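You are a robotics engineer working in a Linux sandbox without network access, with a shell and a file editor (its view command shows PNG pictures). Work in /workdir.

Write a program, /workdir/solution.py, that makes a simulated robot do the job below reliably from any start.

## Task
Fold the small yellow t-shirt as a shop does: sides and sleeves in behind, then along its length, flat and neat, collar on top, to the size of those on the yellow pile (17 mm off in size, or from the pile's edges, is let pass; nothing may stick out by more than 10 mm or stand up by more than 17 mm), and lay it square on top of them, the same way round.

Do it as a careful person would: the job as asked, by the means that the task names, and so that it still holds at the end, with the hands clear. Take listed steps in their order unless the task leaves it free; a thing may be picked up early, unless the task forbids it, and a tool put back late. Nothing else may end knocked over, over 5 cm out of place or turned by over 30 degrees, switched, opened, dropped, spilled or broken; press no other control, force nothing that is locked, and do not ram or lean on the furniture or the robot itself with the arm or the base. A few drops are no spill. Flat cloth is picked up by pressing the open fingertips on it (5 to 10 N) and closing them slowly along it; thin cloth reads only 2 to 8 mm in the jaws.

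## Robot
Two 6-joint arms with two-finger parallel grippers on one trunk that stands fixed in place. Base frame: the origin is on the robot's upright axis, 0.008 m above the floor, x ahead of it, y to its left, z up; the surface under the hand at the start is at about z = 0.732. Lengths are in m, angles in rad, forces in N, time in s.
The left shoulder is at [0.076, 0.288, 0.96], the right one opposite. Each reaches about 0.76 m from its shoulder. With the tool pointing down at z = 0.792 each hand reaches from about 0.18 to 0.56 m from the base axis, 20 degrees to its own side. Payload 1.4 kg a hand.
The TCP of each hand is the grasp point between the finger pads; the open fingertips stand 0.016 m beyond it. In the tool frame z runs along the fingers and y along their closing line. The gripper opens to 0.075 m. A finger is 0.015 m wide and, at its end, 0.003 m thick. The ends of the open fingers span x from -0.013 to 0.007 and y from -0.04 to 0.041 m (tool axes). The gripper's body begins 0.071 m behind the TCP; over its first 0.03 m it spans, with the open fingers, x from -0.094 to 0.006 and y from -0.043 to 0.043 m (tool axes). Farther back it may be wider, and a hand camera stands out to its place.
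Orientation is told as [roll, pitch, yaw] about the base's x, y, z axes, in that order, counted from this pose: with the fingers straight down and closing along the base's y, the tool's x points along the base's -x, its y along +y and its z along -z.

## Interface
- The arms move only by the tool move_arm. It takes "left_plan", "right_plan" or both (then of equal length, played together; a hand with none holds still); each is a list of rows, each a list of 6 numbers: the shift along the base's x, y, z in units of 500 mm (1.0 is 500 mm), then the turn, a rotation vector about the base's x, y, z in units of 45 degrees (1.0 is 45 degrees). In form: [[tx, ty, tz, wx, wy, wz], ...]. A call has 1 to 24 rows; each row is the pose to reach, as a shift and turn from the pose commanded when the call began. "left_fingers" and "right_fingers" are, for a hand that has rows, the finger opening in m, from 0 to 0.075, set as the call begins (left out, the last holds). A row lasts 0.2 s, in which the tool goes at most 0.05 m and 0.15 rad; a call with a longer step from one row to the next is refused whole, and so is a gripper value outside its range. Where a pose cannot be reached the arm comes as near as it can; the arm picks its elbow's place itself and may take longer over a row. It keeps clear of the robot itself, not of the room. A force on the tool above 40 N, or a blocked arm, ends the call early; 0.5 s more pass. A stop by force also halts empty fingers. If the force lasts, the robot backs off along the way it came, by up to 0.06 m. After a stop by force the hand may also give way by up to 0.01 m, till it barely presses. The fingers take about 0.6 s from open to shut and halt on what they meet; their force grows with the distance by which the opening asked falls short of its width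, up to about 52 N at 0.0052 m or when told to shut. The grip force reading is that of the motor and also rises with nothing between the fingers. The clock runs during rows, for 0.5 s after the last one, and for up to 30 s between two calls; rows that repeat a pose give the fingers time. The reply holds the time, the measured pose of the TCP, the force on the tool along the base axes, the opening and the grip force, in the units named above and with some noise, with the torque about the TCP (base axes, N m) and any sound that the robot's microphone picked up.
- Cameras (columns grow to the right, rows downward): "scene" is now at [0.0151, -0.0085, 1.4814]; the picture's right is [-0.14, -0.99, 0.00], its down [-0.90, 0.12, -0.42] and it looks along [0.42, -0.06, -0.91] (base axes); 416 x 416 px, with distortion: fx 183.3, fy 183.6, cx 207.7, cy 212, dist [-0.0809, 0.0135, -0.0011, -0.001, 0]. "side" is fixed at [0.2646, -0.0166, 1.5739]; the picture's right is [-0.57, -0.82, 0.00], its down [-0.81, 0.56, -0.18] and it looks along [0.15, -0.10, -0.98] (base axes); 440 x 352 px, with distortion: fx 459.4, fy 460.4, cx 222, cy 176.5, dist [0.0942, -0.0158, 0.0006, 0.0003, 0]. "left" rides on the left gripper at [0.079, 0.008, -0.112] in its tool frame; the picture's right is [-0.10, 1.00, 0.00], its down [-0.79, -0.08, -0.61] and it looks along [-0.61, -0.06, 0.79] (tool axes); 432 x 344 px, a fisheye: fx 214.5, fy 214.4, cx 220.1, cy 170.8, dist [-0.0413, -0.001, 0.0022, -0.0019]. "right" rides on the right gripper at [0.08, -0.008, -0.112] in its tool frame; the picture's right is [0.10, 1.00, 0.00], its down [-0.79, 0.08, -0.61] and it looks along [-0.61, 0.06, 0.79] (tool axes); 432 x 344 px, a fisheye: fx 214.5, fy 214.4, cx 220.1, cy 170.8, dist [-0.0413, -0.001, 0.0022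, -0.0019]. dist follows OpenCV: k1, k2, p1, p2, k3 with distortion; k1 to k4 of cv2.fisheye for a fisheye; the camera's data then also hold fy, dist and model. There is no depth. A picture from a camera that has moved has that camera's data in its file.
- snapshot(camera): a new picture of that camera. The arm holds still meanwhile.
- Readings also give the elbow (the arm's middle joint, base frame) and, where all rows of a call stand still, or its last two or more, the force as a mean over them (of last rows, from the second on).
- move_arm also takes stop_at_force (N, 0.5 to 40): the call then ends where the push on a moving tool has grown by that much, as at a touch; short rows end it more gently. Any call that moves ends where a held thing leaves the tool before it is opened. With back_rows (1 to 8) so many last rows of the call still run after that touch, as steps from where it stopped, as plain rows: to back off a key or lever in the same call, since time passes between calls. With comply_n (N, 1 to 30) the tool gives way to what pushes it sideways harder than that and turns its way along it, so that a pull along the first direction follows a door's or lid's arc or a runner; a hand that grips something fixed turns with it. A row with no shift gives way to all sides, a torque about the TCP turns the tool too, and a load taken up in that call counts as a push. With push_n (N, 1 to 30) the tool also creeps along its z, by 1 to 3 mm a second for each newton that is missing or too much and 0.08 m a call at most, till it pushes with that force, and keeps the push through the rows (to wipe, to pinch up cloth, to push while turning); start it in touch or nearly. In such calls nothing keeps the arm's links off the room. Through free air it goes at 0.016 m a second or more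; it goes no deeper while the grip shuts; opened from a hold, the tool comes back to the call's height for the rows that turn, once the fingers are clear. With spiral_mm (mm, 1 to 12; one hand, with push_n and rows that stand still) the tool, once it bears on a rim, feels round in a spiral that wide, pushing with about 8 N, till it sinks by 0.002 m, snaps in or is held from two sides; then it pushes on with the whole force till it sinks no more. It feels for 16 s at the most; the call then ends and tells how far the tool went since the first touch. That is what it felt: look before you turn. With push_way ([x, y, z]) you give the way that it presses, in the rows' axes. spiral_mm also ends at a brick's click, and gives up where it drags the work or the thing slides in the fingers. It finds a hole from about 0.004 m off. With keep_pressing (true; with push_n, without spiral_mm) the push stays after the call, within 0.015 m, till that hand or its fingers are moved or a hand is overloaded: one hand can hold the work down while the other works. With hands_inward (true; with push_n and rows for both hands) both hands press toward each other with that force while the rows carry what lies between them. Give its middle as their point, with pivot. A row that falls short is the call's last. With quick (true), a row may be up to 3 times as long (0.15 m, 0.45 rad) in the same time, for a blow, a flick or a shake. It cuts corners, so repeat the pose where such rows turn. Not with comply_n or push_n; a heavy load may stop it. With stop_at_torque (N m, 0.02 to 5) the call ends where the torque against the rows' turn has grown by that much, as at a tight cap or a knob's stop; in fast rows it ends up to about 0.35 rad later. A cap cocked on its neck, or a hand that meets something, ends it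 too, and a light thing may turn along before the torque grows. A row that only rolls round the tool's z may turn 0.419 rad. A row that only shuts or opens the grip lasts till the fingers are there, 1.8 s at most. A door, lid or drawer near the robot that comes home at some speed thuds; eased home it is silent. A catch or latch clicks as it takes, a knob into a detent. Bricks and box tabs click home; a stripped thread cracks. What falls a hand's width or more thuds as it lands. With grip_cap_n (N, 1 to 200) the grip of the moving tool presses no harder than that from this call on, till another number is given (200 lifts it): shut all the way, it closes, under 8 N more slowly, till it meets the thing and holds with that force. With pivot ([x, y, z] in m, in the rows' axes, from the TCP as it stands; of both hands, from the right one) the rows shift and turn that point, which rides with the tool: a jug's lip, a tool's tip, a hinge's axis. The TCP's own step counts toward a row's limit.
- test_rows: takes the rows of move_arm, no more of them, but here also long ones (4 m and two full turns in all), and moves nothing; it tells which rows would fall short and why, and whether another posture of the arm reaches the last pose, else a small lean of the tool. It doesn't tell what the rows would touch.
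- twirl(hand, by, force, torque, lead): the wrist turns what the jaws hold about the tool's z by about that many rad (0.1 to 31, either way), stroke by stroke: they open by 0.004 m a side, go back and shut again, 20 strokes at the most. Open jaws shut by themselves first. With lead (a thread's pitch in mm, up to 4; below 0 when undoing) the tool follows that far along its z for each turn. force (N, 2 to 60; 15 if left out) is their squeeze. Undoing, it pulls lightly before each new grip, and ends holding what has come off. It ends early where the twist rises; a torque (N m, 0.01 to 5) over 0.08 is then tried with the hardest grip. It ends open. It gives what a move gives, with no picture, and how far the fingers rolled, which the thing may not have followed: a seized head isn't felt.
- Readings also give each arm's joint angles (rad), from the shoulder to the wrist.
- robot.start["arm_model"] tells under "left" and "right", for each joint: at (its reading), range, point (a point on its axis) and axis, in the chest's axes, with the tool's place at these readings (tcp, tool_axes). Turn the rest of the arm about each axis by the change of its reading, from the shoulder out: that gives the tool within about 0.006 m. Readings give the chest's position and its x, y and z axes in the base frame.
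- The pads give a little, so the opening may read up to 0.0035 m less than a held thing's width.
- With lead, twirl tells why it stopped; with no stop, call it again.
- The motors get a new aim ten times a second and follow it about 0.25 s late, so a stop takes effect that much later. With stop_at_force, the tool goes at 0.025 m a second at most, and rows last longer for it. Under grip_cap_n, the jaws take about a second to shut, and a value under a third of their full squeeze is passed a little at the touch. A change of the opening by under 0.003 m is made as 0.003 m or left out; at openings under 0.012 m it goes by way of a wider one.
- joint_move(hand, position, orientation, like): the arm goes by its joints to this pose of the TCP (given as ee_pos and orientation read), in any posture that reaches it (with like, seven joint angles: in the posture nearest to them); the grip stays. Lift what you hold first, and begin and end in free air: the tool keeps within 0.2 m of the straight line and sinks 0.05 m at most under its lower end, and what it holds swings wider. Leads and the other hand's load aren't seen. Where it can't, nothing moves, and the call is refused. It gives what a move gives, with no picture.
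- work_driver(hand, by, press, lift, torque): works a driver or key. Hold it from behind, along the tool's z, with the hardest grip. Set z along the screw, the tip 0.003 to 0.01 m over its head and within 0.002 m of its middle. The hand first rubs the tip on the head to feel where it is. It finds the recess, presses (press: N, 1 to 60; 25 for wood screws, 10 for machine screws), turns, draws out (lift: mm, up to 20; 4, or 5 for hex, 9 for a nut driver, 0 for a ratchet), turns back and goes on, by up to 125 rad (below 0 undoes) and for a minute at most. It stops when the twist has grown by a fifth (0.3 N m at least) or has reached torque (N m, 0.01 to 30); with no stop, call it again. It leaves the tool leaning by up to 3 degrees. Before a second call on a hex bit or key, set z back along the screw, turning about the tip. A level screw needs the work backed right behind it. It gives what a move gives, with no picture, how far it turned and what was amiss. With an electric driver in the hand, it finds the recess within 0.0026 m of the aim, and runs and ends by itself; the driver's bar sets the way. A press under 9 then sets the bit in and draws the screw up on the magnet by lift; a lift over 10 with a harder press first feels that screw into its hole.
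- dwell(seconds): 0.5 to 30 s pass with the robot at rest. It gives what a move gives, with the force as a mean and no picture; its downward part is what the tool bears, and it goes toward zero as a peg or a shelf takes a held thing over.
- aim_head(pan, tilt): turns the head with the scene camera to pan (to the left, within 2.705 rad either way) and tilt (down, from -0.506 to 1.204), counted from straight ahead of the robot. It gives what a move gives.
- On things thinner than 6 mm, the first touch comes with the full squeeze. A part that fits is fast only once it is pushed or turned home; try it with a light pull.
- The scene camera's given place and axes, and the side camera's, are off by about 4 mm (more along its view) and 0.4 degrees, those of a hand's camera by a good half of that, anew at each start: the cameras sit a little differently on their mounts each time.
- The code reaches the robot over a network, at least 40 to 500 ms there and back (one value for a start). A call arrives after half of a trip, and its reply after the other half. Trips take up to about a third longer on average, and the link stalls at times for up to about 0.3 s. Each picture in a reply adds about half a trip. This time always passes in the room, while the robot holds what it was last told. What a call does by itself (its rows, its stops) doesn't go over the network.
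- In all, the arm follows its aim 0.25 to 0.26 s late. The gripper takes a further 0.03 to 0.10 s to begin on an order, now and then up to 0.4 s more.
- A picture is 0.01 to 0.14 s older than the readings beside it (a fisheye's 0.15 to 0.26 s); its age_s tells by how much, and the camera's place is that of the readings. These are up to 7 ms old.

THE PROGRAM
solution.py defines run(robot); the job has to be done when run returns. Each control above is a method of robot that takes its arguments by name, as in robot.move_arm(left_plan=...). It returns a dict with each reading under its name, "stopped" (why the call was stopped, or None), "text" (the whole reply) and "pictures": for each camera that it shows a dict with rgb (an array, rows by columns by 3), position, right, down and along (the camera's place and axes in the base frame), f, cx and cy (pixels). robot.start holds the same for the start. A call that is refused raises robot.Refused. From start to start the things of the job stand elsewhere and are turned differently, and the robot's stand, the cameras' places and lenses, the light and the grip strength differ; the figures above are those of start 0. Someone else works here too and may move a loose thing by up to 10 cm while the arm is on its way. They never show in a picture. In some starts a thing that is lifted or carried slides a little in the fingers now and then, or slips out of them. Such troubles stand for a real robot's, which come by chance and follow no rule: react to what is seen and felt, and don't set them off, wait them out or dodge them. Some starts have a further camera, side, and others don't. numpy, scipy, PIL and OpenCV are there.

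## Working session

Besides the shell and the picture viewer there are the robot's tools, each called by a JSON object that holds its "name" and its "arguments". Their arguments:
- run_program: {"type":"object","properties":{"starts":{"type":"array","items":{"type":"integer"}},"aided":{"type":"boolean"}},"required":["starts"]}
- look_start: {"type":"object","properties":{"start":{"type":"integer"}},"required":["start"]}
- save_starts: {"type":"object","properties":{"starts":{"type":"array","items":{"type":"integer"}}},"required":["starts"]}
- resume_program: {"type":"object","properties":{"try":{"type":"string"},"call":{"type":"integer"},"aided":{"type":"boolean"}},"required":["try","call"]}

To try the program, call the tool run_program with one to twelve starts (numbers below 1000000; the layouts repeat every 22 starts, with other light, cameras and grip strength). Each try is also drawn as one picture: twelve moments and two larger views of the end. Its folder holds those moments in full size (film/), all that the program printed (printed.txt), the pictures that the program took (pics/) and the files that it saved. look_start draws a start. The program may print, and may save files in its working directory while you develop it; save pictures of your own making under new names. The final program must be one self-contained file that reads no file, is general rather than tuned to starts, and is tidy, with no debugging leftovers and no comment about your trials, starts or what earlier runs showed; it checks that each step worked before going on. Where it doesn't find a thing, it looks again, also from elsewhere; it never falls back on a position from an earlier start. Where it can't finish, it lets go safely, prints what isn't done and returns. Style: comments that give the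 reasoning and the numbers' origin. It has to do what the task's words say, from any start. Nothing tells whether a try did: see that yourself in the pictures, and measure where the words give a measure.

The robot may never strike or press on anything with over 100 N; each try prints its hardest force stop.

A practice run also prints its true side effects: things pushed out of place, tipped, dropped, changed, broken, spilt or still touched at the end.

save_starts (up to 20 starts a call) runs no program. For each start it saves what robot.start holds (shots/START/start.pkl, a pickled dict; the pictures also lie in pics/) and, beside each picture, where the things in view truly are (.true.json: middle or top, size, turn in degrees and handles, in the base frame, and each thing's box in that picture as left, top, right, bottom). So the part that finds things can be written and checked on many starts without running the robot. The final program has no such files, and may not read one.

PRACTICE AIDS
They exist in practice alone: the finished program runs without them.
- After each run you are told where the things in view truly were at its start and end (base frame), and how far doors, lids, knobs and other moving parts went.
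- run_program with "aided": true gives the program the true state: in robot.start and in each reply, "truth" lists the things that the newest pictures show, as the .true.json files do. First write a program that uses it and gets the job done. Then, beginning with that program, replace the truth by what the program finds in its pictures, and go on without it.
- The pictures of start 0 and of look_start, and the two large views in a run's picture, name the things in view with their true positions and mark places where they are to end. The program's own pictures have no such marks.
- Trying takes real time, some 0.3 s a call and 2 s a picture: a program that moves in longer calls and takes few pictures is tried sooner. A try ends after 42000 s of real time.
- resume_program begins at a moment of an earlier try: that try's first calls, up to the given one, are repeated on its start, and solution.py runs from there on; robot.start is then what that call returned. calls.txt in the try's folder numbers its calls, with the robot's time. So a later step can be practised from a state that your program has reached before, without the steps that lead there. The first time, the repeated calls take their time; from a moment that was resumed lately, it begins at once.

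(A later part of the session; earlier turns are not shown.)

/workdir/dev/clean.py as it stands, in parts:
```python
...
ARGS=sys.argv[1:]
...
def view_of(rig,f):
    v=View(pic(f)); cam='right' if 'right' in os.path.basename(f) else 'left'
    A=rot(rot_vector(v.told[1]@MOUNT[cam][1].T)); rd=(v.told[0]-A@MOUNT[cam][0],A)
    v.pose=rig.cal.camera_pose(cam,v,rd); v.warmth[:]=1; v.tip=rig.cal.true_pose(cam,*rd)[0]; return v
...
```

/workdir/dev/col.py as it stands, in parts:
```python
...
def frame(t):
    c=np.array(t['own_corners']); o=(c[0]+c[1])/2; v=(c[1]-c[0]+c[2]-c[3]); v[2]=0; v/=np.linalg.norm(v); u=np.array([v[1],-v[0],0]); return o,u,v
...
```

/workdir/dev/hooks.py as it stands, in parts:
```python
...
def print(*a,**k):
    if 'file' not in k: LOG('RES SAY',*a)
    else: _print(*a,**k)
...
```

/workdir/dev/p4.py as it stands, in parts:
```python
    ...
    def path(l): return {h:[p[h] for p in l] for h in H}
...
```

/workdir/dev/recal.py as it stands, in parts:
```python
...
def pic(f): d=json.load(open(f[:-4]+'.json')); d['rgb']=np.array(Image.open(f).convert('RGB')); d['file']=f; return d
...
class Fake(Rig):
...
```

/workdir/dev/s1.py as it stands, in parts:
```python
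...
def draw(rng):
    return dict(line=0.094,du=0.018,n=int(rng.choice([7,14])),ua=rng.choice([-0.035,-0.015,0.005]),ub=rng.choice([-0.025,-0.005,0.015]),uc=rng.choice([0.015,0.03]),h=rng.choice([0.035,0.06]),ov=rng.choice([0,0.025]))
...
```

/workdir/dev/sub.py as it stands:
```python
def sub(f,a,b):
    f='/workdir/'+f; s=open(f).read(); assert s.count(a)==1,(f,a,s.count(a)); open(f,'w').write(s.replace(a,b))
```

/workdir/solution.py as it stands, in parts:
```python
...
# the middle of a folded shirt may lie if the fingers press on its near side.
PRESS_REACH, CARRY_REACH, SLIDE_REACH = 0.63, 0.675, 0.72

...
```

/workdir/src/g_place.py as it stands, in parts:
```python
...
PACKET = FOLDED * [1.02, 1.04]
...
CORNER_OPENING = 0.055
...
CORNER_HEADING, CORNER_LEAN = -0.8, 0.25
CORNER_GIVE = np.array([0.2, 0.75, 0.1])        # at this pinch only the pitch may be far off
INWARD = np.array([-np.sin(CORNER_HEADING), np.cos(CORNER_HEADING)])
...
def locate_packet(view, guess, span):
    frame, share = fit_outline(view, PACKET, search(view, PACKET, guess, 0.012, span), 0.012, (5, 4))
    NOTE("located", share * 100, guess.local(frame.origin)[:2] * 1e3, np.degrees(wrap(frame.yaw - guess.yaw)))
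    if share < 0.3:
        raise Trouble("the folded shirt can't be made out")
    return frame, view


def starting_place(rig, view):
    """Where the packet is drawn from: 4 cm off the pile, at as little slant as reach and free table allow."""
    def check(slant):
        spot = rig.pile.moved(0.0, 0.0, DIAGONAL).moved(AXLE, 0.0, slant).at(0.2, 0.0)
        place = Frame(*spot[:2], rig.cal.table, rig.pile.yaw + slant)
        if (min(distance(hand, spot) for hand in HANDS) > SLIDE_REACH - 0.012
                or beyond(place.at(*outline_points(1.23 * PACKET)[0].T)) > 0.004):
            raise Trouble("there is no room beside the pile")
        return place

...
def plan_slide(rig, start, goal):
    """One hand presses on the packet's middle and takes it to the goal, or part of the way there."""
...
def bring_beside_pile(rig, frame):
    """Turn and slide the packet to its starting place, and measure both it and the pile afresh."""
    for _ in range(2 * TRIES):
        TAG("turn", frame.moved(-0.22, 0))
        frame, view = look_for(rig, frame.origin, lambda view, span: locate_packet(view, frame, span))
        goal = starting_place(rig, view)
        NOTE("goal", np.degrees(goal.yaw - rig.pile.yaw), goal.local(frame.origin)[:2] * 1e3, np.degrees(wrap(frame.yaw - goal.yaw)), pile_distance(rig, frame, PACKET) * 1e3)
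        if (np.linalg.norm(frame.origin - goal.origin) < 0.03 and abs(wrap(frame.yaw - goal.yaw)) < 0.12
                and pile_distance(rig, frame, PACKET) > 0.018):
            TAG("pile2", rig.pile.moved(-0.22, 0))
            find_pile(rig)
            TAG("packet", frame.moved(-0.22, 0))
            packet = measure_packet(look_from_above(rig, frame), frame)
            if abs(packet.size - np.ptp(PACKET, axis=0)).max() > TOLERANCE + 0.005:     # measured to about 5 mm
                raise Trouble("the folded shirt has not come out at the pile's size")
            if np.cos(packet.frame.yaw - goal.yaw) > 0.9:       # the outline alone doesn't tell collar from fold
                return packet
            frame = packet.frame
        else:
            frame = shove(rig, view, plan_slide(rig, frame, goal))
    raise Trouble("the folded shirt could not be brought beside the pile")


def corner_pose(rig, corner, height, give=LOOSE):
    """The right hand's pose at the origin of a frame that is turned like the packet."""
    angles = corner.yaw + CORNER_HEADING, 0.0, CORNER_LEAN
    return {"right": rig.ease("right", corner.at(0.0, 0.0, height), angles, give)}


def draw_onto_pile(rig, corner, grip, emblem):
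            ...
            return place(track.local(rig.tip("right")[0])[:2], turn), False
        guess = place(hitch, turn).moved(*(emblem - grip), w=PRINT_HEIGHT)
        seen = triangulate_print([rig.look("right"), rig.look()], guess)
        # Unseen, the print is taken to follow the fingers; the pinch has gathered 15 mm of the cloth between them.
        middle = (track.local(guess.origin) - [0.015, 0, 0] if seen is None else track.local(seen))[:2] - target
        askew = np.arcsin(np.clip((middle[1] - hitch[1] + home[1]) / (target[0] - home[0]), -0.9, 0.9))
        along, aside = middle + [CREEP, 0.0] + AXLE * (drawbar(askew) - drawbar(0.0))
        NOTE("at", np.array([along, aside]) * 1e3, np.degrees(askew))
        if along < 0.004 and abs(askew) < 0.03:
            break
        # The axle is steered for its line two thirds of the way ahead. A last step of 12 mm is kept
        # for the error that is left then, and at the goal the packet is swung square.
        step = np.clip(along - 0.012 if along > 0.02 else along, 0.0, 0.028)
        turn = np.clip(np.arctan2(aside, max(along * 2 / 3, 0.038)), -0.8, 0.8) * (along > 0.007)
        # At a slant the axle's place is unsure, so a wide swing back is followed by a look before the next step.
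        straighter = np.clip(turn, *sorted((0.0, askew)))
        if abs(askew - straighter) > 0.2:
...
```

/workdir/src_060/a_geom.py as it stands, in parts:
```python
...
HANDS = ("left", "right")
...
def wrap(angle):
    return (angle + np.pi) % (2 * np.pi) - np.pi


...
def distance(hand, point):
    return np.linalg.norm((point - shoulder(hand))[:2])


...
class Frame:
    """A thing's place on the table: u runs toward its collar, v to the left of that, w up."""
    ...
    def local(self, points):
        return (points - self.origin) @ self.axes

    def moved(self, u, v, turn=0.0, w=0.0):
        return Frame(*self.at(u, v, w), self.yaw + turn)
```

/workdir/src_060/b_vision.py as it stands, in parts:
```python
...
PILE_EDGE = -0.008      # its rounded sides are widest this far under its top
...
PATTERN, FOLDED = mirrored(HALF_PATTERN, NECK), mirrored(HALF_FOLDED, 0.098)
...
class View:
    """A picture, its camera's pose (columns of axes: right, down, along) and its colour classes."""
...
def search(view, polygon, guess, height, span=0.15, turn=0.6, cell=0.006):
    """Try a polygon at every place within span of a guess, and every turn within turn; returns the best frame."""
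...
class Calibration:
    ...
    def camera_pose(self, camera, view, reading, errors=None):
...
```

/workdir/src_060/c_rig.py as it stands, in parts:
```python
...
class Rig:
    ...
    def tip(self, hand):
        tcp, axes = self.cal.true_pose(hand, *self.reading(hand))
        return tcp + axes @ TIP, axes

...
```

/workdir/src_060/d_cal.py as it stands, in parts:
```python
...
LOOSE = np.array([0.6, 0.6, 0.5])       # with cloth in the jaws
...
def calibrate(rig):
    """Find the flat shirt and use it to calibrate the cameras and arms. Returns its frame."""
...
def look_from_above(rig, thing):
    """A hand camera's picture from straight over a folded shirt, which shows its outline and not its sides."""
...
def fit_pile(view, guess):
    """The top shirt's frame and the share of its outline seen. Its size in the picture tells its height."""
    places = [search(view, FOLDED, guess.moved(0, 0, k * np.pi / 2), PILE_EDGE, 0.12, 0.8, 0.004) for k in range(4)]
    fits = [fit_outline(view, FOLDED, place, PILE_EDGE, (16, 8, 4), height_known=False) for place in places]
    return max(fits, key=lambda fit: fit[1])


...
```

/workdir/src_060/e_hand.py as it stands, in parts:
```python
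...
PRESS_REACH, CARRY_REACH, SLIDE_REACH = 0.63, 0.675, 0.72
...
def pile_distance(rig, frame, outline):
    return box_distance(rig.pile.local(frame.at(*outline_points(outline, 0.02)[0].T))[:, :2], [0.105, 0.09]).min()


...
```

View /workdir/runs/060_start924001/film.png

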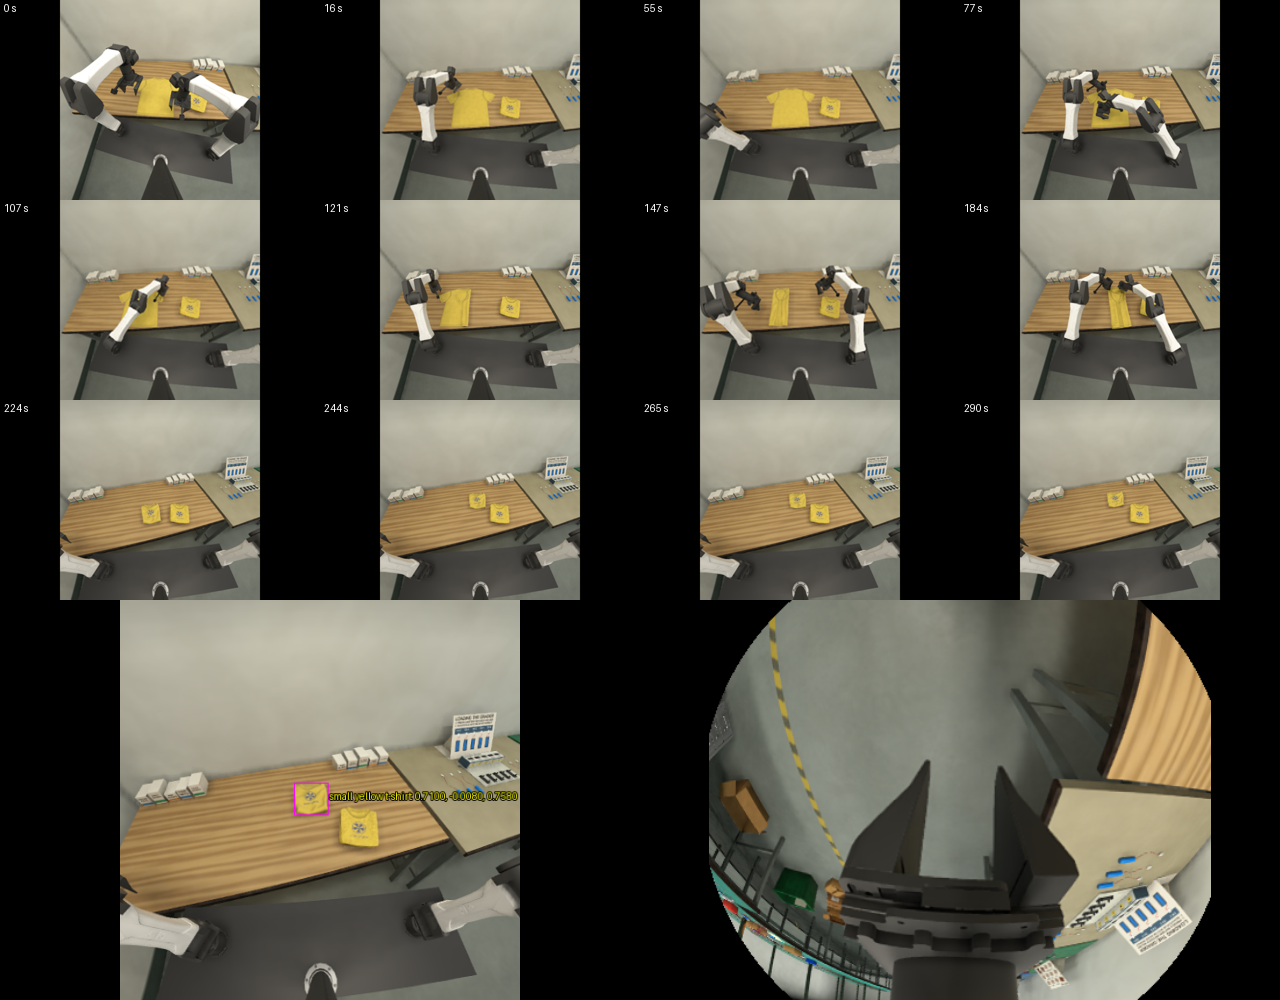

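```bash
cd /workdir && cat > dev/s9.py <<'EOF'
src=open('/workdir/dev/clean.py').read().split("ds=sorted")[0]; exec(src)
def NOTE(*a): pass
def setup(d):
    rig=Fake(d); c=d+'/cal.pkl'
    if os.path.exists(c): rig.cal.errors,rig.cal.table=pickle.load(open(c,'rb'))
    else: calibrate(rig); pickle.dump((rig.cal.errors,rig.cal.table),open(c,'wb'))
    v=view_of(rig,[f for f in sorted(glob.glob(d+'/pics/*right.png')) if int(os.path.basename(f)[:3])>53][0])
    rig.pile=fit_pile(v,search(v,FOLDED,Frame(*v.tip[:2],rig.cal.table+0.04,-1.5),PILE_EDGE,0.25,np.pi/2,0.008))[0]; rig.rehearse=lambda p:None
    return rig
def scene(rig,f): w=View(pic(f)); w.pose=rig.cal.camera_pose('scene',w,None); return w
def fs(F): return '(%.0f %.0f %.1f° d=%.0f)'%(*F.origin[:2]*1e3,np.degrees(wrap(F.yaw)),min(distance(h,F.origin) for h in HANDS)*1e3)
if ARGS==['go']:
    d='/workdir/runs/060_start924001'; rig=setup(d); print(fs(rig.pile))
    for k,g in ((152,(0.35,0.05,np.pi)),(163,(0.55,0.05,0.3)),(175,(0.7,0,0.1)),(186,(0.71,0,0.1))):
        F,w=locate_packet(scene(rig,d+f'/pics/{k}_scene.png'),Frame(*g[:2],rig.cal.table,g[2]),0.15); G=starting_place(rig,w)
        try: st=plan_slide(rig,F,G); h=list(st[1][1])[0]; r=h+' to '+fs(st[-1][0])+' press at '+str((F.local(st[1][1][h][0])[:2]*1e3).round())
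        except Trouble as e: r=e
        print(k,fs(F),'goal',fs(G),'gap %.0f'%(pile_distance(rig,F,PACKET)*1e3),r)
EOF
python3 dev/s9.py go; grep -h 'RES goal' runs/055_start45/log.txt runs/050_start23/log.txt runs/055_start28/log.txt
```

```text
(502 -229 -10.8° d=448)
152 (529 50 -177.6° d=532) goal (706 -16 12.1° d=706) gap 80 left to (529 50 12.1° d=532) press at [0. 0.]
163 (699 -26 -2.3° d=695) goal (706 -16 12.1° d=706) gap 45 left to (710 -9 12.1° d=713) press at [-62.  49.]
175 (702 -28 -0.8° d=697) goal (706 -16 12.1° d=706) gap 42 right to (708 -8 12.1° d=711) press at [-64. -13.]
186 (724 -8 4.1° d=725) goal (706 -16 12.1° d=706) gap 60 the folded shirt is out of reach
RES goal 22.9 [-329 150] 169 92
RES goal 22.9 [-145 133] 5.6 102
RES goal 22.9 [5 -1] 5.4 43
RES goal 25.2 [-331 158] 168 93
RES goal 25.2 [-135 131] 7.6 98
RES goal 25.2 [6 0] -2.2 47
RES goal 22.9 [-156 260] 138 223
RES goal 22.9 [-4 141] 8.5 163
RES goal 22.9 [17 -2] 1.0 50
```

```bash
cd /workdir && cat > dev/s10.py <<'EOF'
exec(open('/workdir/dev/s9.py').read())
for d in sorted(glob.glob('/workdir/runs/05[78]_start22[012]?')):
    rig=setup(d); f=sorted(glob.glob(d+'/pics/*.png')); k=[i for i,x in enumerate(f) if 'right' in x and int(os.path.basename(x)[:3])>100][0]
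    G=starting_place(rig,scene(rig,f[k-2])); dist=min(distance(h,G.origin) for h in HANDS)
    if dist<0.64: continue
    grip=-0.97*np.array([0.222,0.174])/2+INWARD*(CORNER_OPENING/2*np.cos(CORNER_LEAN)-0.006); out=''
    rig.travel=lambda *a,**k:None; rig.look=lambda *a:scene(rig,f[k-2])
    for t in (-0.28,-0.12,0.12,0.28):
        for du,dv in ((0,0),(0.02,0),(0.04,0),(0,0.04),(0,-0.04)):
            F=G.moved(du,dv,t); c=F.moved(*grip)
            try: [corner_pose(rig,c,*s) for s in ((0.09,LOOSE),(0.016,CORNER_GIVE),(0.03,LOOSE))]; r='.'
            except Trouble: r='P'
            try: look_from_above(rig,F)
            except Trouble: r='L'
            try: plan_slide(rig,F,G)
            except Trouble: r={'.':'s'}.get(r,r)
            out+=r
        out+=' '
    print(int(d[-4:])%22,fs(G),'slant %.2f'%wrap(G.yaw-rig.pile.yaw),out)
EOF
time python3 dev/s10.py; python3 dev/steer.py 060 2>&1 | cut -c10-
```

```text
1 (705 -15 12.2° d=705) slant 0.40 .ss.. .ss.s .ss.s .ss.s 
6 (638 -21 43.6° d=642) slant 0.40 ..... ..... ..... ..... 
22001  90:-34/ 16  93:-106/-37  62:-89/-36  26:-63/-28  15:-21/ -7   2:-29/ -9  -8:  8/  9 | emb  -6   7 -2.6 out   2   6  0.5 y0 -1.6
88013 101:-41/ -9  73:-55/-25  66:-13/ -2  44:-31/-15  13:-11/ -3  -2:-20/ -9 -10:  4/  3 | emb  -6   1  1.2 out  -2   2  3.4 y0 0.7
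154006  98:-30/  3  81:-76/-29  52:-49/-21  18:-20/ -4  10:-45/-13   4:-72/-26 -12: 12/  8 -12:  1/  8 -13: 12/ 10 -13:  5/  8 | emb -14   8  0.2 out -11   7 -0.2 y0 -0.1
220010  99:-38/ -5  77:-60/-27  70:-11/ -4  44: -7/ -2  16:-17/ -6   8:-15/ -7  -4: -7/ -4 | emb  -3  -3 -1.6 out   1  -3  1.2 y0 -3.8
308005 102:-38/-11  78:-36/-12  50:-39/-18  19:-13/ -8   9:  9/  2  -4: 16/  6  -7:  2/  4  -6: 11/  4  -8:  2/  4  -7: 10/  4  -8:  3/  4  -7:  8/  3 | emb -10   2 -2.9 out  -7   3 -1.6 y0 -1.1
396020  94:-34/  2  81:-85/-37  72:-34/-15  44:-13/ -1  20:-54/-25   8:-13/ -6  -3: -7/ -3  -5:  4/  1 | emb  -3  -1 -2.9 out  -1  -1 -0.3 y0 -3.6
484000  99:-38/ -9  71:-44/-22  65: -3/ -3  40:  6/  3  13:-14/ -6  -3: -6/ -5 | emb  -2  -5 -2.2 out   2  -4  0.1 y0 -1.1
572017 101:-35/  3  84:-82/-28  58:-76/-36  43: -5/ -4  18: 15/ 10  12:-31/ -9   4:-56/-21 -10: 12/  6  -9:  4/  4 | emb  -7   2 -0.7 out  -3   1  1.3 y0 -3.6
660015  96:-34/ -0  74:-70/-27  45:-43/-22  18: 28/ 14   8: -3/  2  -2:-31/ -9  -9:  3/  2  -7: -3/ -0 | emb  -7   0 -1.0 out  -6  -2  0.7 y0 -2.4
748004 104:-37/-14  74:-18/ -9  42: -2/ -2  14: -1/ -1  -2:  9/  2  -7: -5/ -3 | emb  -4  -4 -3.5 out  -3  -4 -1.4 y0 -5.8
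836013  91:-38/ -5  70:-68/-29  67:-25/ -6  42:-43/-19  15:-18/ -7  -1:-20/ -7  -5: -0/  1 | emb  -1  -0 -0.8 out   1   4 -1.2 y0 1.7
runs/060_start924001 IndexError('list index out of range')
real	0m34.724s
user	0m34.586s
sys	0m0.204s
```

```bash
cd /workdir && python3 - <<'EOF'
import glob
exec(open('dev/sub.py').read())
f='src/g_place.py'
sub(f,'abs(askew) < 0.03:','abs(askew) < 0.045:     # a smaller swing is lost in the play of the pinched cloth')
sub(f,'SLIDE_REACH - 0.012','SLIDE_REACH - 0.022')
sub(f,'''        if (np.linalg.norm(frame.origin - goal.origin) < 0.03 and abs(wrap(frame.yaw - goal.yaw)) < 0.12
''','''        # A nearly stretched arm hardly turns the packet and may push it out of reach, so more is left to the draw.
        stretched = min(distance(hand, goal.origin) for hand in HANDS) > CARRY_REACH
        off, askew = (0.04, 0.28) if stretched else (0.03, 0.12)
        if (np.linalg.norm(frame.origin - goal.origin) < off and abs(wrap(frame.yaw - goal.yaw)) < askew
''')
g=[x for x in glob.glob('src/*.py') if '0.63, 0.675, 0.72' in open(x).read()][0]
sub(g,'0.63, 0.675, 0.72','0.63, 0.675, 0.73')
EOF
dev/final.sh; rm -rf src_061; cp -r src src_061; diff solution_060.py solution.py | grep '^>'; python3 dev/s9.py go | tail -1
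```

```text
 1510 10320 77971 solution.py
> PRESS_REACH, CARRY_REACH, SLIDE_REACH = 0.63, 0.675, 0.73
>         if (min(distance(hand, spot) for hand in HANDS) > SLIDE_REACH - 0.022
>         # A nearly stretched arm hardly turns the packet and may push it out of reach, so more is left to the draw.
>         stretched = min(distance(hand, goal.origin) for hand in HANDS) > CARRY_REACH
>         off, askew = (0.04, 0.28) if stretched else (0.03, 0.12)
>         if (np.linalg.norm(frame.origin - goal.origin) < off and abs(wrap(frame.yaw - goal.yaw)) < askew
>         if along < 0.004 and abs(askew) < 0.045:     # a smaller swing is lost in the play of the pinched cloth
186 (724 -8 4.1° d=725) goal (706 -16 12.1° d=706) gap 60 the folded shirt is out of reach
```

```bash
cd /workdir && cat > dev/s11.py <<'EOF'
exec(open('/workdir/dev/s9.py').read())
d='/workdir/runs/060_start924001'; rig=setup(d)
F,w=locate_packet(scene(rig,d+'/pics/186_scene.png'),Frame(0.71,0,rig.cal.table,0.1),0.15); G=starting_place(rig,w)
print([round(distance(h,F.origin),4) for h in HANDS],SLIDE_REACH)
_fp=first_plan; seen=[]
def first_plan(p,o):
    def q(x):
        try: return p(x)
        except Trouble as e: seen.append((x[2],str(e))); raise
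    return _fp(q,o)
try: plan_slide(rig,F,G)
except Trouble: print(seen[:4])
EOF
python3 dev/s11.py
```

```text
[np.float64(0.7319), np.float64(0.7253)] 0.73
[('right', "the right hand can't reach [ 0.63 -0.06  0.75]"), ('left', 'the folded shirt is out of reach'), ('right', 'the folded shirt is out of reach'), ('left', 'the folded shirt is out of reach')]
```

{"name": "run_program", "arguments": {"starts": [33001,99002,165003,231007,297008,363009,429011,495012,561014,627001,693016,759001]}}

```text
start 33001: the program ran to its end; ended at 439 s after 219 calls; force stops 0; side effects: none; picture: runs/061_start33001/film.png
truly, at the start (base frame, m): small yellow t-shirt middle [0.501, 0.154, 0.748], its own corners (two of the hem, then the upper outer ends) [[0.296, -0.044, 0.747], [0.248, 0.285, 0.747], [0.578, 0.42, 0.748], [0.651, -0.079, 0.748]], the middle of its top edge [0.702, 0.183, 0.747], 100% lying open; folded yellow t-shirt middle [0.5, -0.231, 0.776], turned -101.0 degrees; folded yellow t-shirt middle [0.508, -0.226, 0.755], turned -104.0 degrees
truly, at the end (base frame, m): small yellow t-shirt middle [0.474, -0.224, 0.799], its own corners (two of the hem, then the upper outer ends) [[0.551, -0.224, 0.793], [0.538, -0.259, 0.792], [0.477, -0.228, 0.791], [0.516, -0.273, 0.807]], the middle of its top edge [0.586, -0.254, 0.789], 29% lying open
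The shirt measures 182 x 223 mm, those of the pile 181 x 218 mm; its edges are within 20 mm of theirs.
Not done: laying the shirt square on the pile (its size or its place is farther off than is let pass).

start 99002: the program ran to its end; ended at 326 s after 194 calls; force stops 0; side effects: none; picture: runs/061_start99002/film.png
truly, at the start (base frame, m): small yellow t-shirt middle [0.496, 0.045, 0.737], its own corners (two of the hem, then the upper outer ends) [[0.252, -0.105, 0.737], [0.276, 0.227, 0.737], [0.628, 0.288, 0.738], [0.592, -0.215, 0.738]], the middle of its top edge [0.698, 0.03, 0.736], 100% lying open; folded yellow t-shirt middle [0.414, -0.427, 0.766], turned -99.0 degrees; folded yellow t-shirt middle [0.424, -0.427, 0.745], turned -101.0 degrees
truly, at the end (base frame, m): small yellow t-shirt middle [0.406, -0.427, 0.789], its own corners (two of the hem, then the upper outer ends) [[0.497, -0.416, 0.783], [0.479, -0.485, 0.782], [0.417, -0.403, 0.785], [0.444, -0.482, 0.797]], the middle of its top edge [0.513, -0.442, 0.779], 26% lying open; folded yellow t-shirt middle [0.414, -0.427, 0.766], turned -99.0 degrees; folded yellow t-shirt middle [0.424, -0.427, 0.745], turned -101.0 degrees
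The shirt measures 179 x 216 mm, those of the pile 181 x 218 mm; its edges are within 3 mm of theirs.
Done.

start 165003: the program ran to its end; ended at 343 s after 191 calls; force stops 0; side effects: none; picture: runs/061_start165003/film.png
truly, at the start (base frame, m): small yellow t-shirt middle [0.476, 0.031, 0.751], its own corners (two of the hem, then the upper outer ends) [[0.241, -0.131, 0.75], [0.247, 0.202, 0.751], [0.595, 0.281, 0.751], [0.586, -0.223, 0.751]], the middle of its top edge [0.678, 0.028, 0.75], 100% lying open; folded yellow t-shirt middle [0.375, -0.425, 0.78], turned -81.0 degrees; folded yellow t-shirt middle [0.386, -0.413, 0.758], turned -83.0 degrees
truly, at the end (base frame, m): small yellow t-shirt middle [0.366, -0.423, 0.802], its own corners (two of the hem, then the upper outer ends) [[0.45, -0.385, 0.796], [0.454, -0.458, 0.795], [0.377, -0.401, 0.797], [0.419, -0.461, 0.81]], the middle of its top edge [0.471, -0.405, 0.792], 27% lying open; folded yellow t-shirt middle [0.375, -0.425, 0.78], turned -81.0 degrees; folded yellow t-shirt middle [0.386, -0.413, 0.758], turned -83.0 degrees
The shirt measures 179 x 212 mm, those of the pile 181 x 218 mm; its edges are within 6 mm of theirs.
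Done.

start 231007: the program ran to its end; ended at 342 s after 199 calls; force stops 0; side effects: none; picture: runs/061_start231007/film.png
truly, at the start (base frame, m): small yellow t-shirt middle [0.46, 0.137, 0.751], its own corners (two of the hem, then the upper outer ends) [[0.234, -0.038, 0.75], [0.221, 0.295, 0.75], [0.564, 0.394, 0.751], [0.584, -0.11, 0.751]], the middle of its top edge [0.662, 0.145, 0.75], 100% lying open; folded yellow t-shirt middle [0.431, -0.325, 0.779], turned -55.0 degrees; folded yellow t-shirt middle [0.437, -0.315, 0.758], turned -57.0 degrees
truly, at the end (base frame, m): small yellow t-shirt middle [0.424, -0.331, 0.803], its own corners (two of the hem, then the upper outer ends) [[0.458, -0.244, 0.795], [0.509, -0.316, 0.795], [0.417, -0.287, 0.801], [0.489, -0.343, 0.808]], the middle of its top edge [0.515, -0.264, 0.791], 27% lying open
The shirt measures 180 x 217 mm, those of the pile 181 x 218 mm; its edges are within 3 mm of theirs.
Done.

start 297008: the program ran to its end; ended at 269 s after 177 calls; force stops 0; side effects: none; picture: runs/061_start297008/film.png
truly, at the start (base frame, m): small yellow t-shirt middle [0.475, 0.029, 0.737], its own corners (two of the hem, then the upper outer ends) [[0.229, -0.115, 0.736], [0.26, 0.217, 0.737], [0.612, 0.27, 0.738], [0.566, -0.232, 0.737]], the middle of its top edge [0.677, 0.011, 0.736], 100% lying open; folded yellow t-shirt middle [0.346, -0.423, 0.766], turned -86.0 degrees; folded yellow t-shirt middle [0.358, -0.412, 0.744], turned -88.0 degrees
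truly, at the end (base frame, m): small yellow t-shirt middle [0.342, -0.419, 0.788], its own corners (two of the hem, then the upper outer ends) [[0.416, -0.378, 0.783], [0.419, -0.44, 0.781], [0.375, -0.362, 0.787], [0.397, -0.467, 0.793]], the middle of its top edge [0.458, -0.408, 0.777], 27% lying open; folded yellow t-shirt middle [0.346, -0.423, 0.766], turned -86.0 degrees; folded yellow t-shirt middle [0.358, -0.412, 0.744], turned -88.0 degrees
The shirt measures 178 x 218 mm, those of the pile 181 x 218 mm; its edges are within 7 mm of theirs.
Done.

start 363009: the program ran to its end; ended at 325 s after 174 calls; force stops 0; side effects: none; picture: runs/061_start363009/film.png
truly, at the start (base frame, m): small yellow t-shirt middle [0.408, 0.053, 0.734], its own corners (two of the hem, then the upper outer ends) [[0.171, -0.105, 0.733], [0.183, 0.227, 0.733], [0.532, 0.301, 0.734], [0.513, -0.204, 0.735]], the middle of its top edge [0.611, 0.045, 0.733], 100% lying open; folded yellow t-shirt middle [0.388, -0.402, 0.763], turned -98.0 degrees; folded yellow t-shirt middle [0.398, -0.404, 0.742], turned -101.0 degrees
truly, at the end (base frame, m): small yellow t-shirt middle [0.382, -0.403, 0.786], its own corners (two of the hem, then the upper outer ends) [[0.474, -0.409, 0.78], [0.445, -0.47, 0.778], [0.366, -0.409, 0.779], [0.424, -0.443, 0.796]], the middle of its top edge [0.488, -0.416, 0.775], 27% lying open; folded yellow t-shirt middle [0.388, -0.402, 0.763], turned -98.0 degrees; folded yellow t-shirt middle [0.398, -0.404, 0.742], turned -101.0 degrees
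The upper half came out too long; laying it over again.
The shirt measures 190 x 215 mm, those of the pile 181 x 218 mm; its edges are within 10 mm of theirs.
Done.

start 429011: the program ran to its end; ended at 292 s after 182 calls; force stops 0; side effects: none; picture: runs/061_start429011/film.png
truly, at the start (base frame, m): small yellow t-shirt middle [0.441, -0.026, 0.749], its own corners (two of the hem, then the upper outer ends) [[0.208, -0.191, 0.748], [0.211, 0.142, 0.749], [0.558, 0.225, 0.749], [0.554, -0.279, 0.749]], the middle of its top edge [0.644, -0.028, 0.748], 100% lying open; folded yellow t-shirt middle [0.302, -0.443, 0.778], turned -85.0 degrees; folded yellow t-shirt middle [0.314, -0.433, 0.757], turned -88.0 degrees
truly, at the end (base frame, m): small yellow t-shirt middle [0.297, -0.443, 0.801], its own corners (two of the hem, then the upper outer ends) [[0.372, -0.394, 0.793], [0.374, -0.485, 0.793], [0.306, -0.436, 0.793], [0.347, -0.478, 0.809]], the middle of its top edge [0.407, -0.436, 0.79], 27% lying open; folded yellow t-shirt middle [0.302, -0.443, 0.778], turned -85.0 degrees; folded yellow t-shirt middle [0.314, -0.433, 0.757], turned -88.0 degrees
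The shirt measures 182 x 216 mm, those of the pile 181 x 218 mm; its edges are within 5 mm of theirs.
Done.

start 495012: the program ran to its end; ended at 364 s after 193 calls; force stops 0; side effects: none; picture: runs/061_start495012/film.png
truly, at the start (base frame, m): small yellow t-shirt middle [0.52, -0.101, 0.745], its own corners (two of the hem, then the upper outer ends) [[0.285, -0.263, 0.745], [0.292, 0.07, 0.745], [0.64, 0.149, 0.746], [0.629, -0.355, 0.745]], the middle of its top edge [0.723, -0.105, 0.744], 100% lying open; folded yellow t-shirt middle [0.384, -0.537, 0.774], turned -82.0 degrees; folded yellow t-shirt middle [0.394, -0.53, 0.753], turned -85.0 degrees
truly, at the end (base frame, m): small yellow t-shirt middle [0.367, -0.54, 0.797], its own corners (two of the hem, then the upper outer ends) [[0.429, -0.466, 0.79], [0.445, -0.564, 0.789], [0.391, -0.495, 0.793], [0.426, -0.566, 0.801]], the middle of its top edge [0.482, -0.524, 0.786], 29% lying open; folded yellow t-shirt middle [0.384, -0.537, 0.774], turned -82.0 degrees; folded yellow t-shirt middle [0.394, -0.53, 0.753], turned -85.0 degrees
The shirt measures 185 x 224 mm, those of the pile 181 x 218 mm; its edges are within 14 mm of theirs.
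Done.

start 561014: the program ran to its end; ended at 373 s after 206 calls; force stops 0; side effects: none; picture: runs/061_start561014/film.png
truly, at the start (base frame, m): small yellow t-shirt middle [0.523, -0.033, 0.745], its own corners (two of the hem, then the upper outer ends) [[0.318, -0.232, 0.745], [0.269, 0.098, 0.745], [0.599, 0.233, 0.746], [0.673, -0.266, 0.746]], the middle of its top edge [0.723, -0.003, 0.745], 100% lying open; folded yellow t-shirt middle [0.543, -0.463, 0.774], turned -81.0 degrees
truly, at the end (base frame, m): small yellow t-shirt middle [0.537, -0.469, 0.796], its own corners (two of the hem, then the upper outer ends) [[0.609, -0.427, 0.79], [0.618, -0.477, 0.791], [0.563, -0.428, 0.794], [0.595, -0.496, 0.8]], the middle of its top edge [0.651, -0.445, 0.786], 29% lying open
The shirt measures 186 x 223 mm, those of the pile 181 x 218 mm; its edges are within 8 mm of theirs.
Done.

start 627001: the program ran to its end; ended at 353 s after 217 calls; force stops 0; side effects: none; picture: runs/061_start627001/film.png
truly, at the start (base frame, m): small yellow t-shirt middle [0.501, 0.154, 0.75], its own corners (two of the hem, then the upper outer ends) [[0.296, -0.044, 0.749], [0.248, 0.285, 0.749], [0.578, 0.42, 0.75], [0.651, -0.079, 0.75]], the middle of its top edge [0.702, 0.183, 0.749], 100% lying open; folded yellow t-shirt middle [0.5, -0.231, 0.778], turned -101.0 degrees; folded yellow t-shirt middle [0.508, -0.226, 0.757], turned -104.0 degrees
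truly, at the end (base frame, m): small yellow t-shirt middle [0.482, -0.219, 0.8], its own corners (two of the hem, then the upper outer ends) [[0.571, -0.211, 0.797], [0.54, -0.261, 0.793], [0.529, -0.181, 0.798], [0.519, -0.259, 0.811]], the middle of its top edge [0.599, -0.242, 0.79], 29% lying open
The shirt measures 180 x 224 mm, those of the pile 181 x 218 mm; its edges are within 12 mm of theirs.
Done.

start 693016: the program ran to its end; ended at 291 s after 173 calls; force stops 0; side effects: none; picture: runs/061_start693016/film.png
truly, at the start (base frame, m): small yellow t-shirt middle [0.437, 0.083, 0.75], its own corners (two of the hem, then the upper outer ends) [[0.175, -0.031, 0.749], [0.246, 0.295, 0.75], [0.603, 0.305, 0.75], [0.495, -0.188, 0.751]], the middle of its top edge [0.635, 0.039, 0.749], 100% lying open; folded yellow t-shirt middle [0.365, -0.341, 0.779], turned -96.0 degrees; folded yellow t-shirt middle [0.375, -0.345, 0.758], turned -99.0 degrees
truly, at the end (base frame, m): small yellow t-shirt middle [0.36, -0.342, 0.802], its own corners (two of the hem, then the upper outer ends) [[0.447, -0.3, 0.794], [0.438, -0.388, 0.794], [0.381, -0.309, 0.803], [0.404, -0.381, 0.807]], the middle of its top edge [0.465, -0.361, 0.791], 27% lying open; folded yellow t-shirt middle [0.365, -0.341, 0.779], turned -96.0 degrees; folded yellow t-shirt middle [0.375, -0.345, 0.758], turned -99.0 degrees
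The shirt measures 184 x 214 mm, those of the pile 181 x 218 mm; its edges are within 6 mm of theirs.
Done.

start 759001: the program ran to its end; ended at 421 s after 222 calls; force stops 0; side effects: none; picture: runs/061_start759001/film.png
truly, at the start (base frame, m): small yellow t-shirt middle [0.501, 0.154, 0.735], its own corners (two of the hem, then the upper outer ends) [[0.296, -0.044, 0.735], [0.248, 0.285, 0.735], [0.578, 0.42, 0.736], [0.651, -0.079, 0.736]], the middle of its top edge [0.702, 0.183, 0.734], 100% lying open; folded yellow t-shirt middle [0.5, -0.231, 0.764], turned -101.0 degrees; folded yellow t-shirt middle [0.508, -0.226, 0.743], turned -104.0 degrees
truly, at the end (base frame, m): small yellow t-shirt middle [0.496, -0.23, 0.787], its own corners (two of the hem, then the upper outer ends) [[0.587, -0.22, 0.781], [0.566, -0.284, 0.78], [0.5, -0.223, 0.779], [0.534, -0.286, 0.792]], the middle of its top edge [0.603, -0.246, 0.778], 26% lying open
The shirt measures 179 x 214 mm, those of the pile 181 x 218 mm; its edges are within 5 mm of theirs.
Done.
```

```bash
cd /workdir && ls && ls runs | tail -20 && python3 dev/clean.py 061 | grep -v '^packet'
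```

```text
dev
old
pics
runs
shots
solution.py
solution_057.py
solution_058.py
solution_060.py
src
src_034
src_043
src_045
src_047
src_050
src_055
src_057
src_058
src_060
src_061
start0
state
060_start396020
060_start484000
060_start572017
060_start660015
060_start748004
060_start836013
060_start88013
060_start924001
061_start165003
061_start231007
061_start297008
061_start33001
061_start363009
061_start429011
061_start495012
061_start561014
061_start627001
061_start693016
061_start759001
061_start99002
33001 pile [ 502 -231  787] -100.9 | du -14 dv  -0 yaw -1.9 | size 223 x 169/195 (before 220 x 174/193 slant 0.36 emb [ 2 -3]) emb [-7 -5] off 20
99002 pile [ 418 -424  775] -98.4 | du  -1 dv  -2 yaw -0.1 | size 216 x 171/187 (before 224 x 172/190 slant 0.44 emb [-10   2]) emb [-11   0] off 3
165003 pile [ 375 -423  788] -80.6 | du  -2 dv   0 yaw  0.8 | size 212 x 166/192 (before 217 x 170/188 slant 0.46 emb [-5  2]) emb [-9 -1] off 6
231007 pile [ 432 -325  787] -54.6 | du  -1 dv  -3 yaw -0.0 | size 217 x 175/185 (before 221 x 171/181 slant 0.50 emb [-7  2]) emb [-7 -2] off 3
297008 pile [ 348 -420  771] -85.2 | du   5 dv  -0 yaw  1.5 | size 218 x 173/183 (before 223 x 169/184 slant 0.46 emb [-2  0]) emb [-4 -4] off 7
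363009 pile [ 389 -400  769] -98.1 | du   4 dv  -5 yaw -0.4 | size 215 x 182/197 (before 213 x 181/192 slant 0.47 emb [-10   1]) emb [-11   1] off 10
429011 pile [ 303 -443  786] -84.9 | du   3 dv  -3 yaw -0.7 | size 216 x 170/194 (before 222 x 170/187 slant 0.49 emb [-5 -2]) emb [-9 -6] off 5
495012 pile [ 385 -537  783] -81.7 | du  -7 dv  -3 yaw  2.7 | size 225 x 176/195 (before 225 x 172/190 slant 0.44 emb [-3  1]) emb [-6 -1] off 14
561014 pile [ 547 -465  783] -80.6 | du   3 dv  -5 yaw  0.3 | size 223 x 177/196 (before 222 x 180/186 slant 0.35 emb [-4 -1]) emb [-7 -2] off 8
627001 pile [ 502 -229  786] -100.8 | du  -6 dv   5 yaw  1.7 | size 224 x 164/196 (before 226 x 175/191 slant 0.37 emb [2 4]) emb [-6 -3] off 12
693016 pile [ 369 -339  786] -95.9 | du   2 dv  -4 yaw  0.1 | size 214 x 175/194 (before 215 x 173/188 slant 0.42 emb [-5  1]) emb [-8 -2] off 6
759001 pile [ 503 -229  771] -100.8 | du   3 dv  -1 yaw  0.3 | size 214 x 169/188 (before 220 x 167/188 slant 0.42 emb [-3  5]) emb [-11   0] off 5
```

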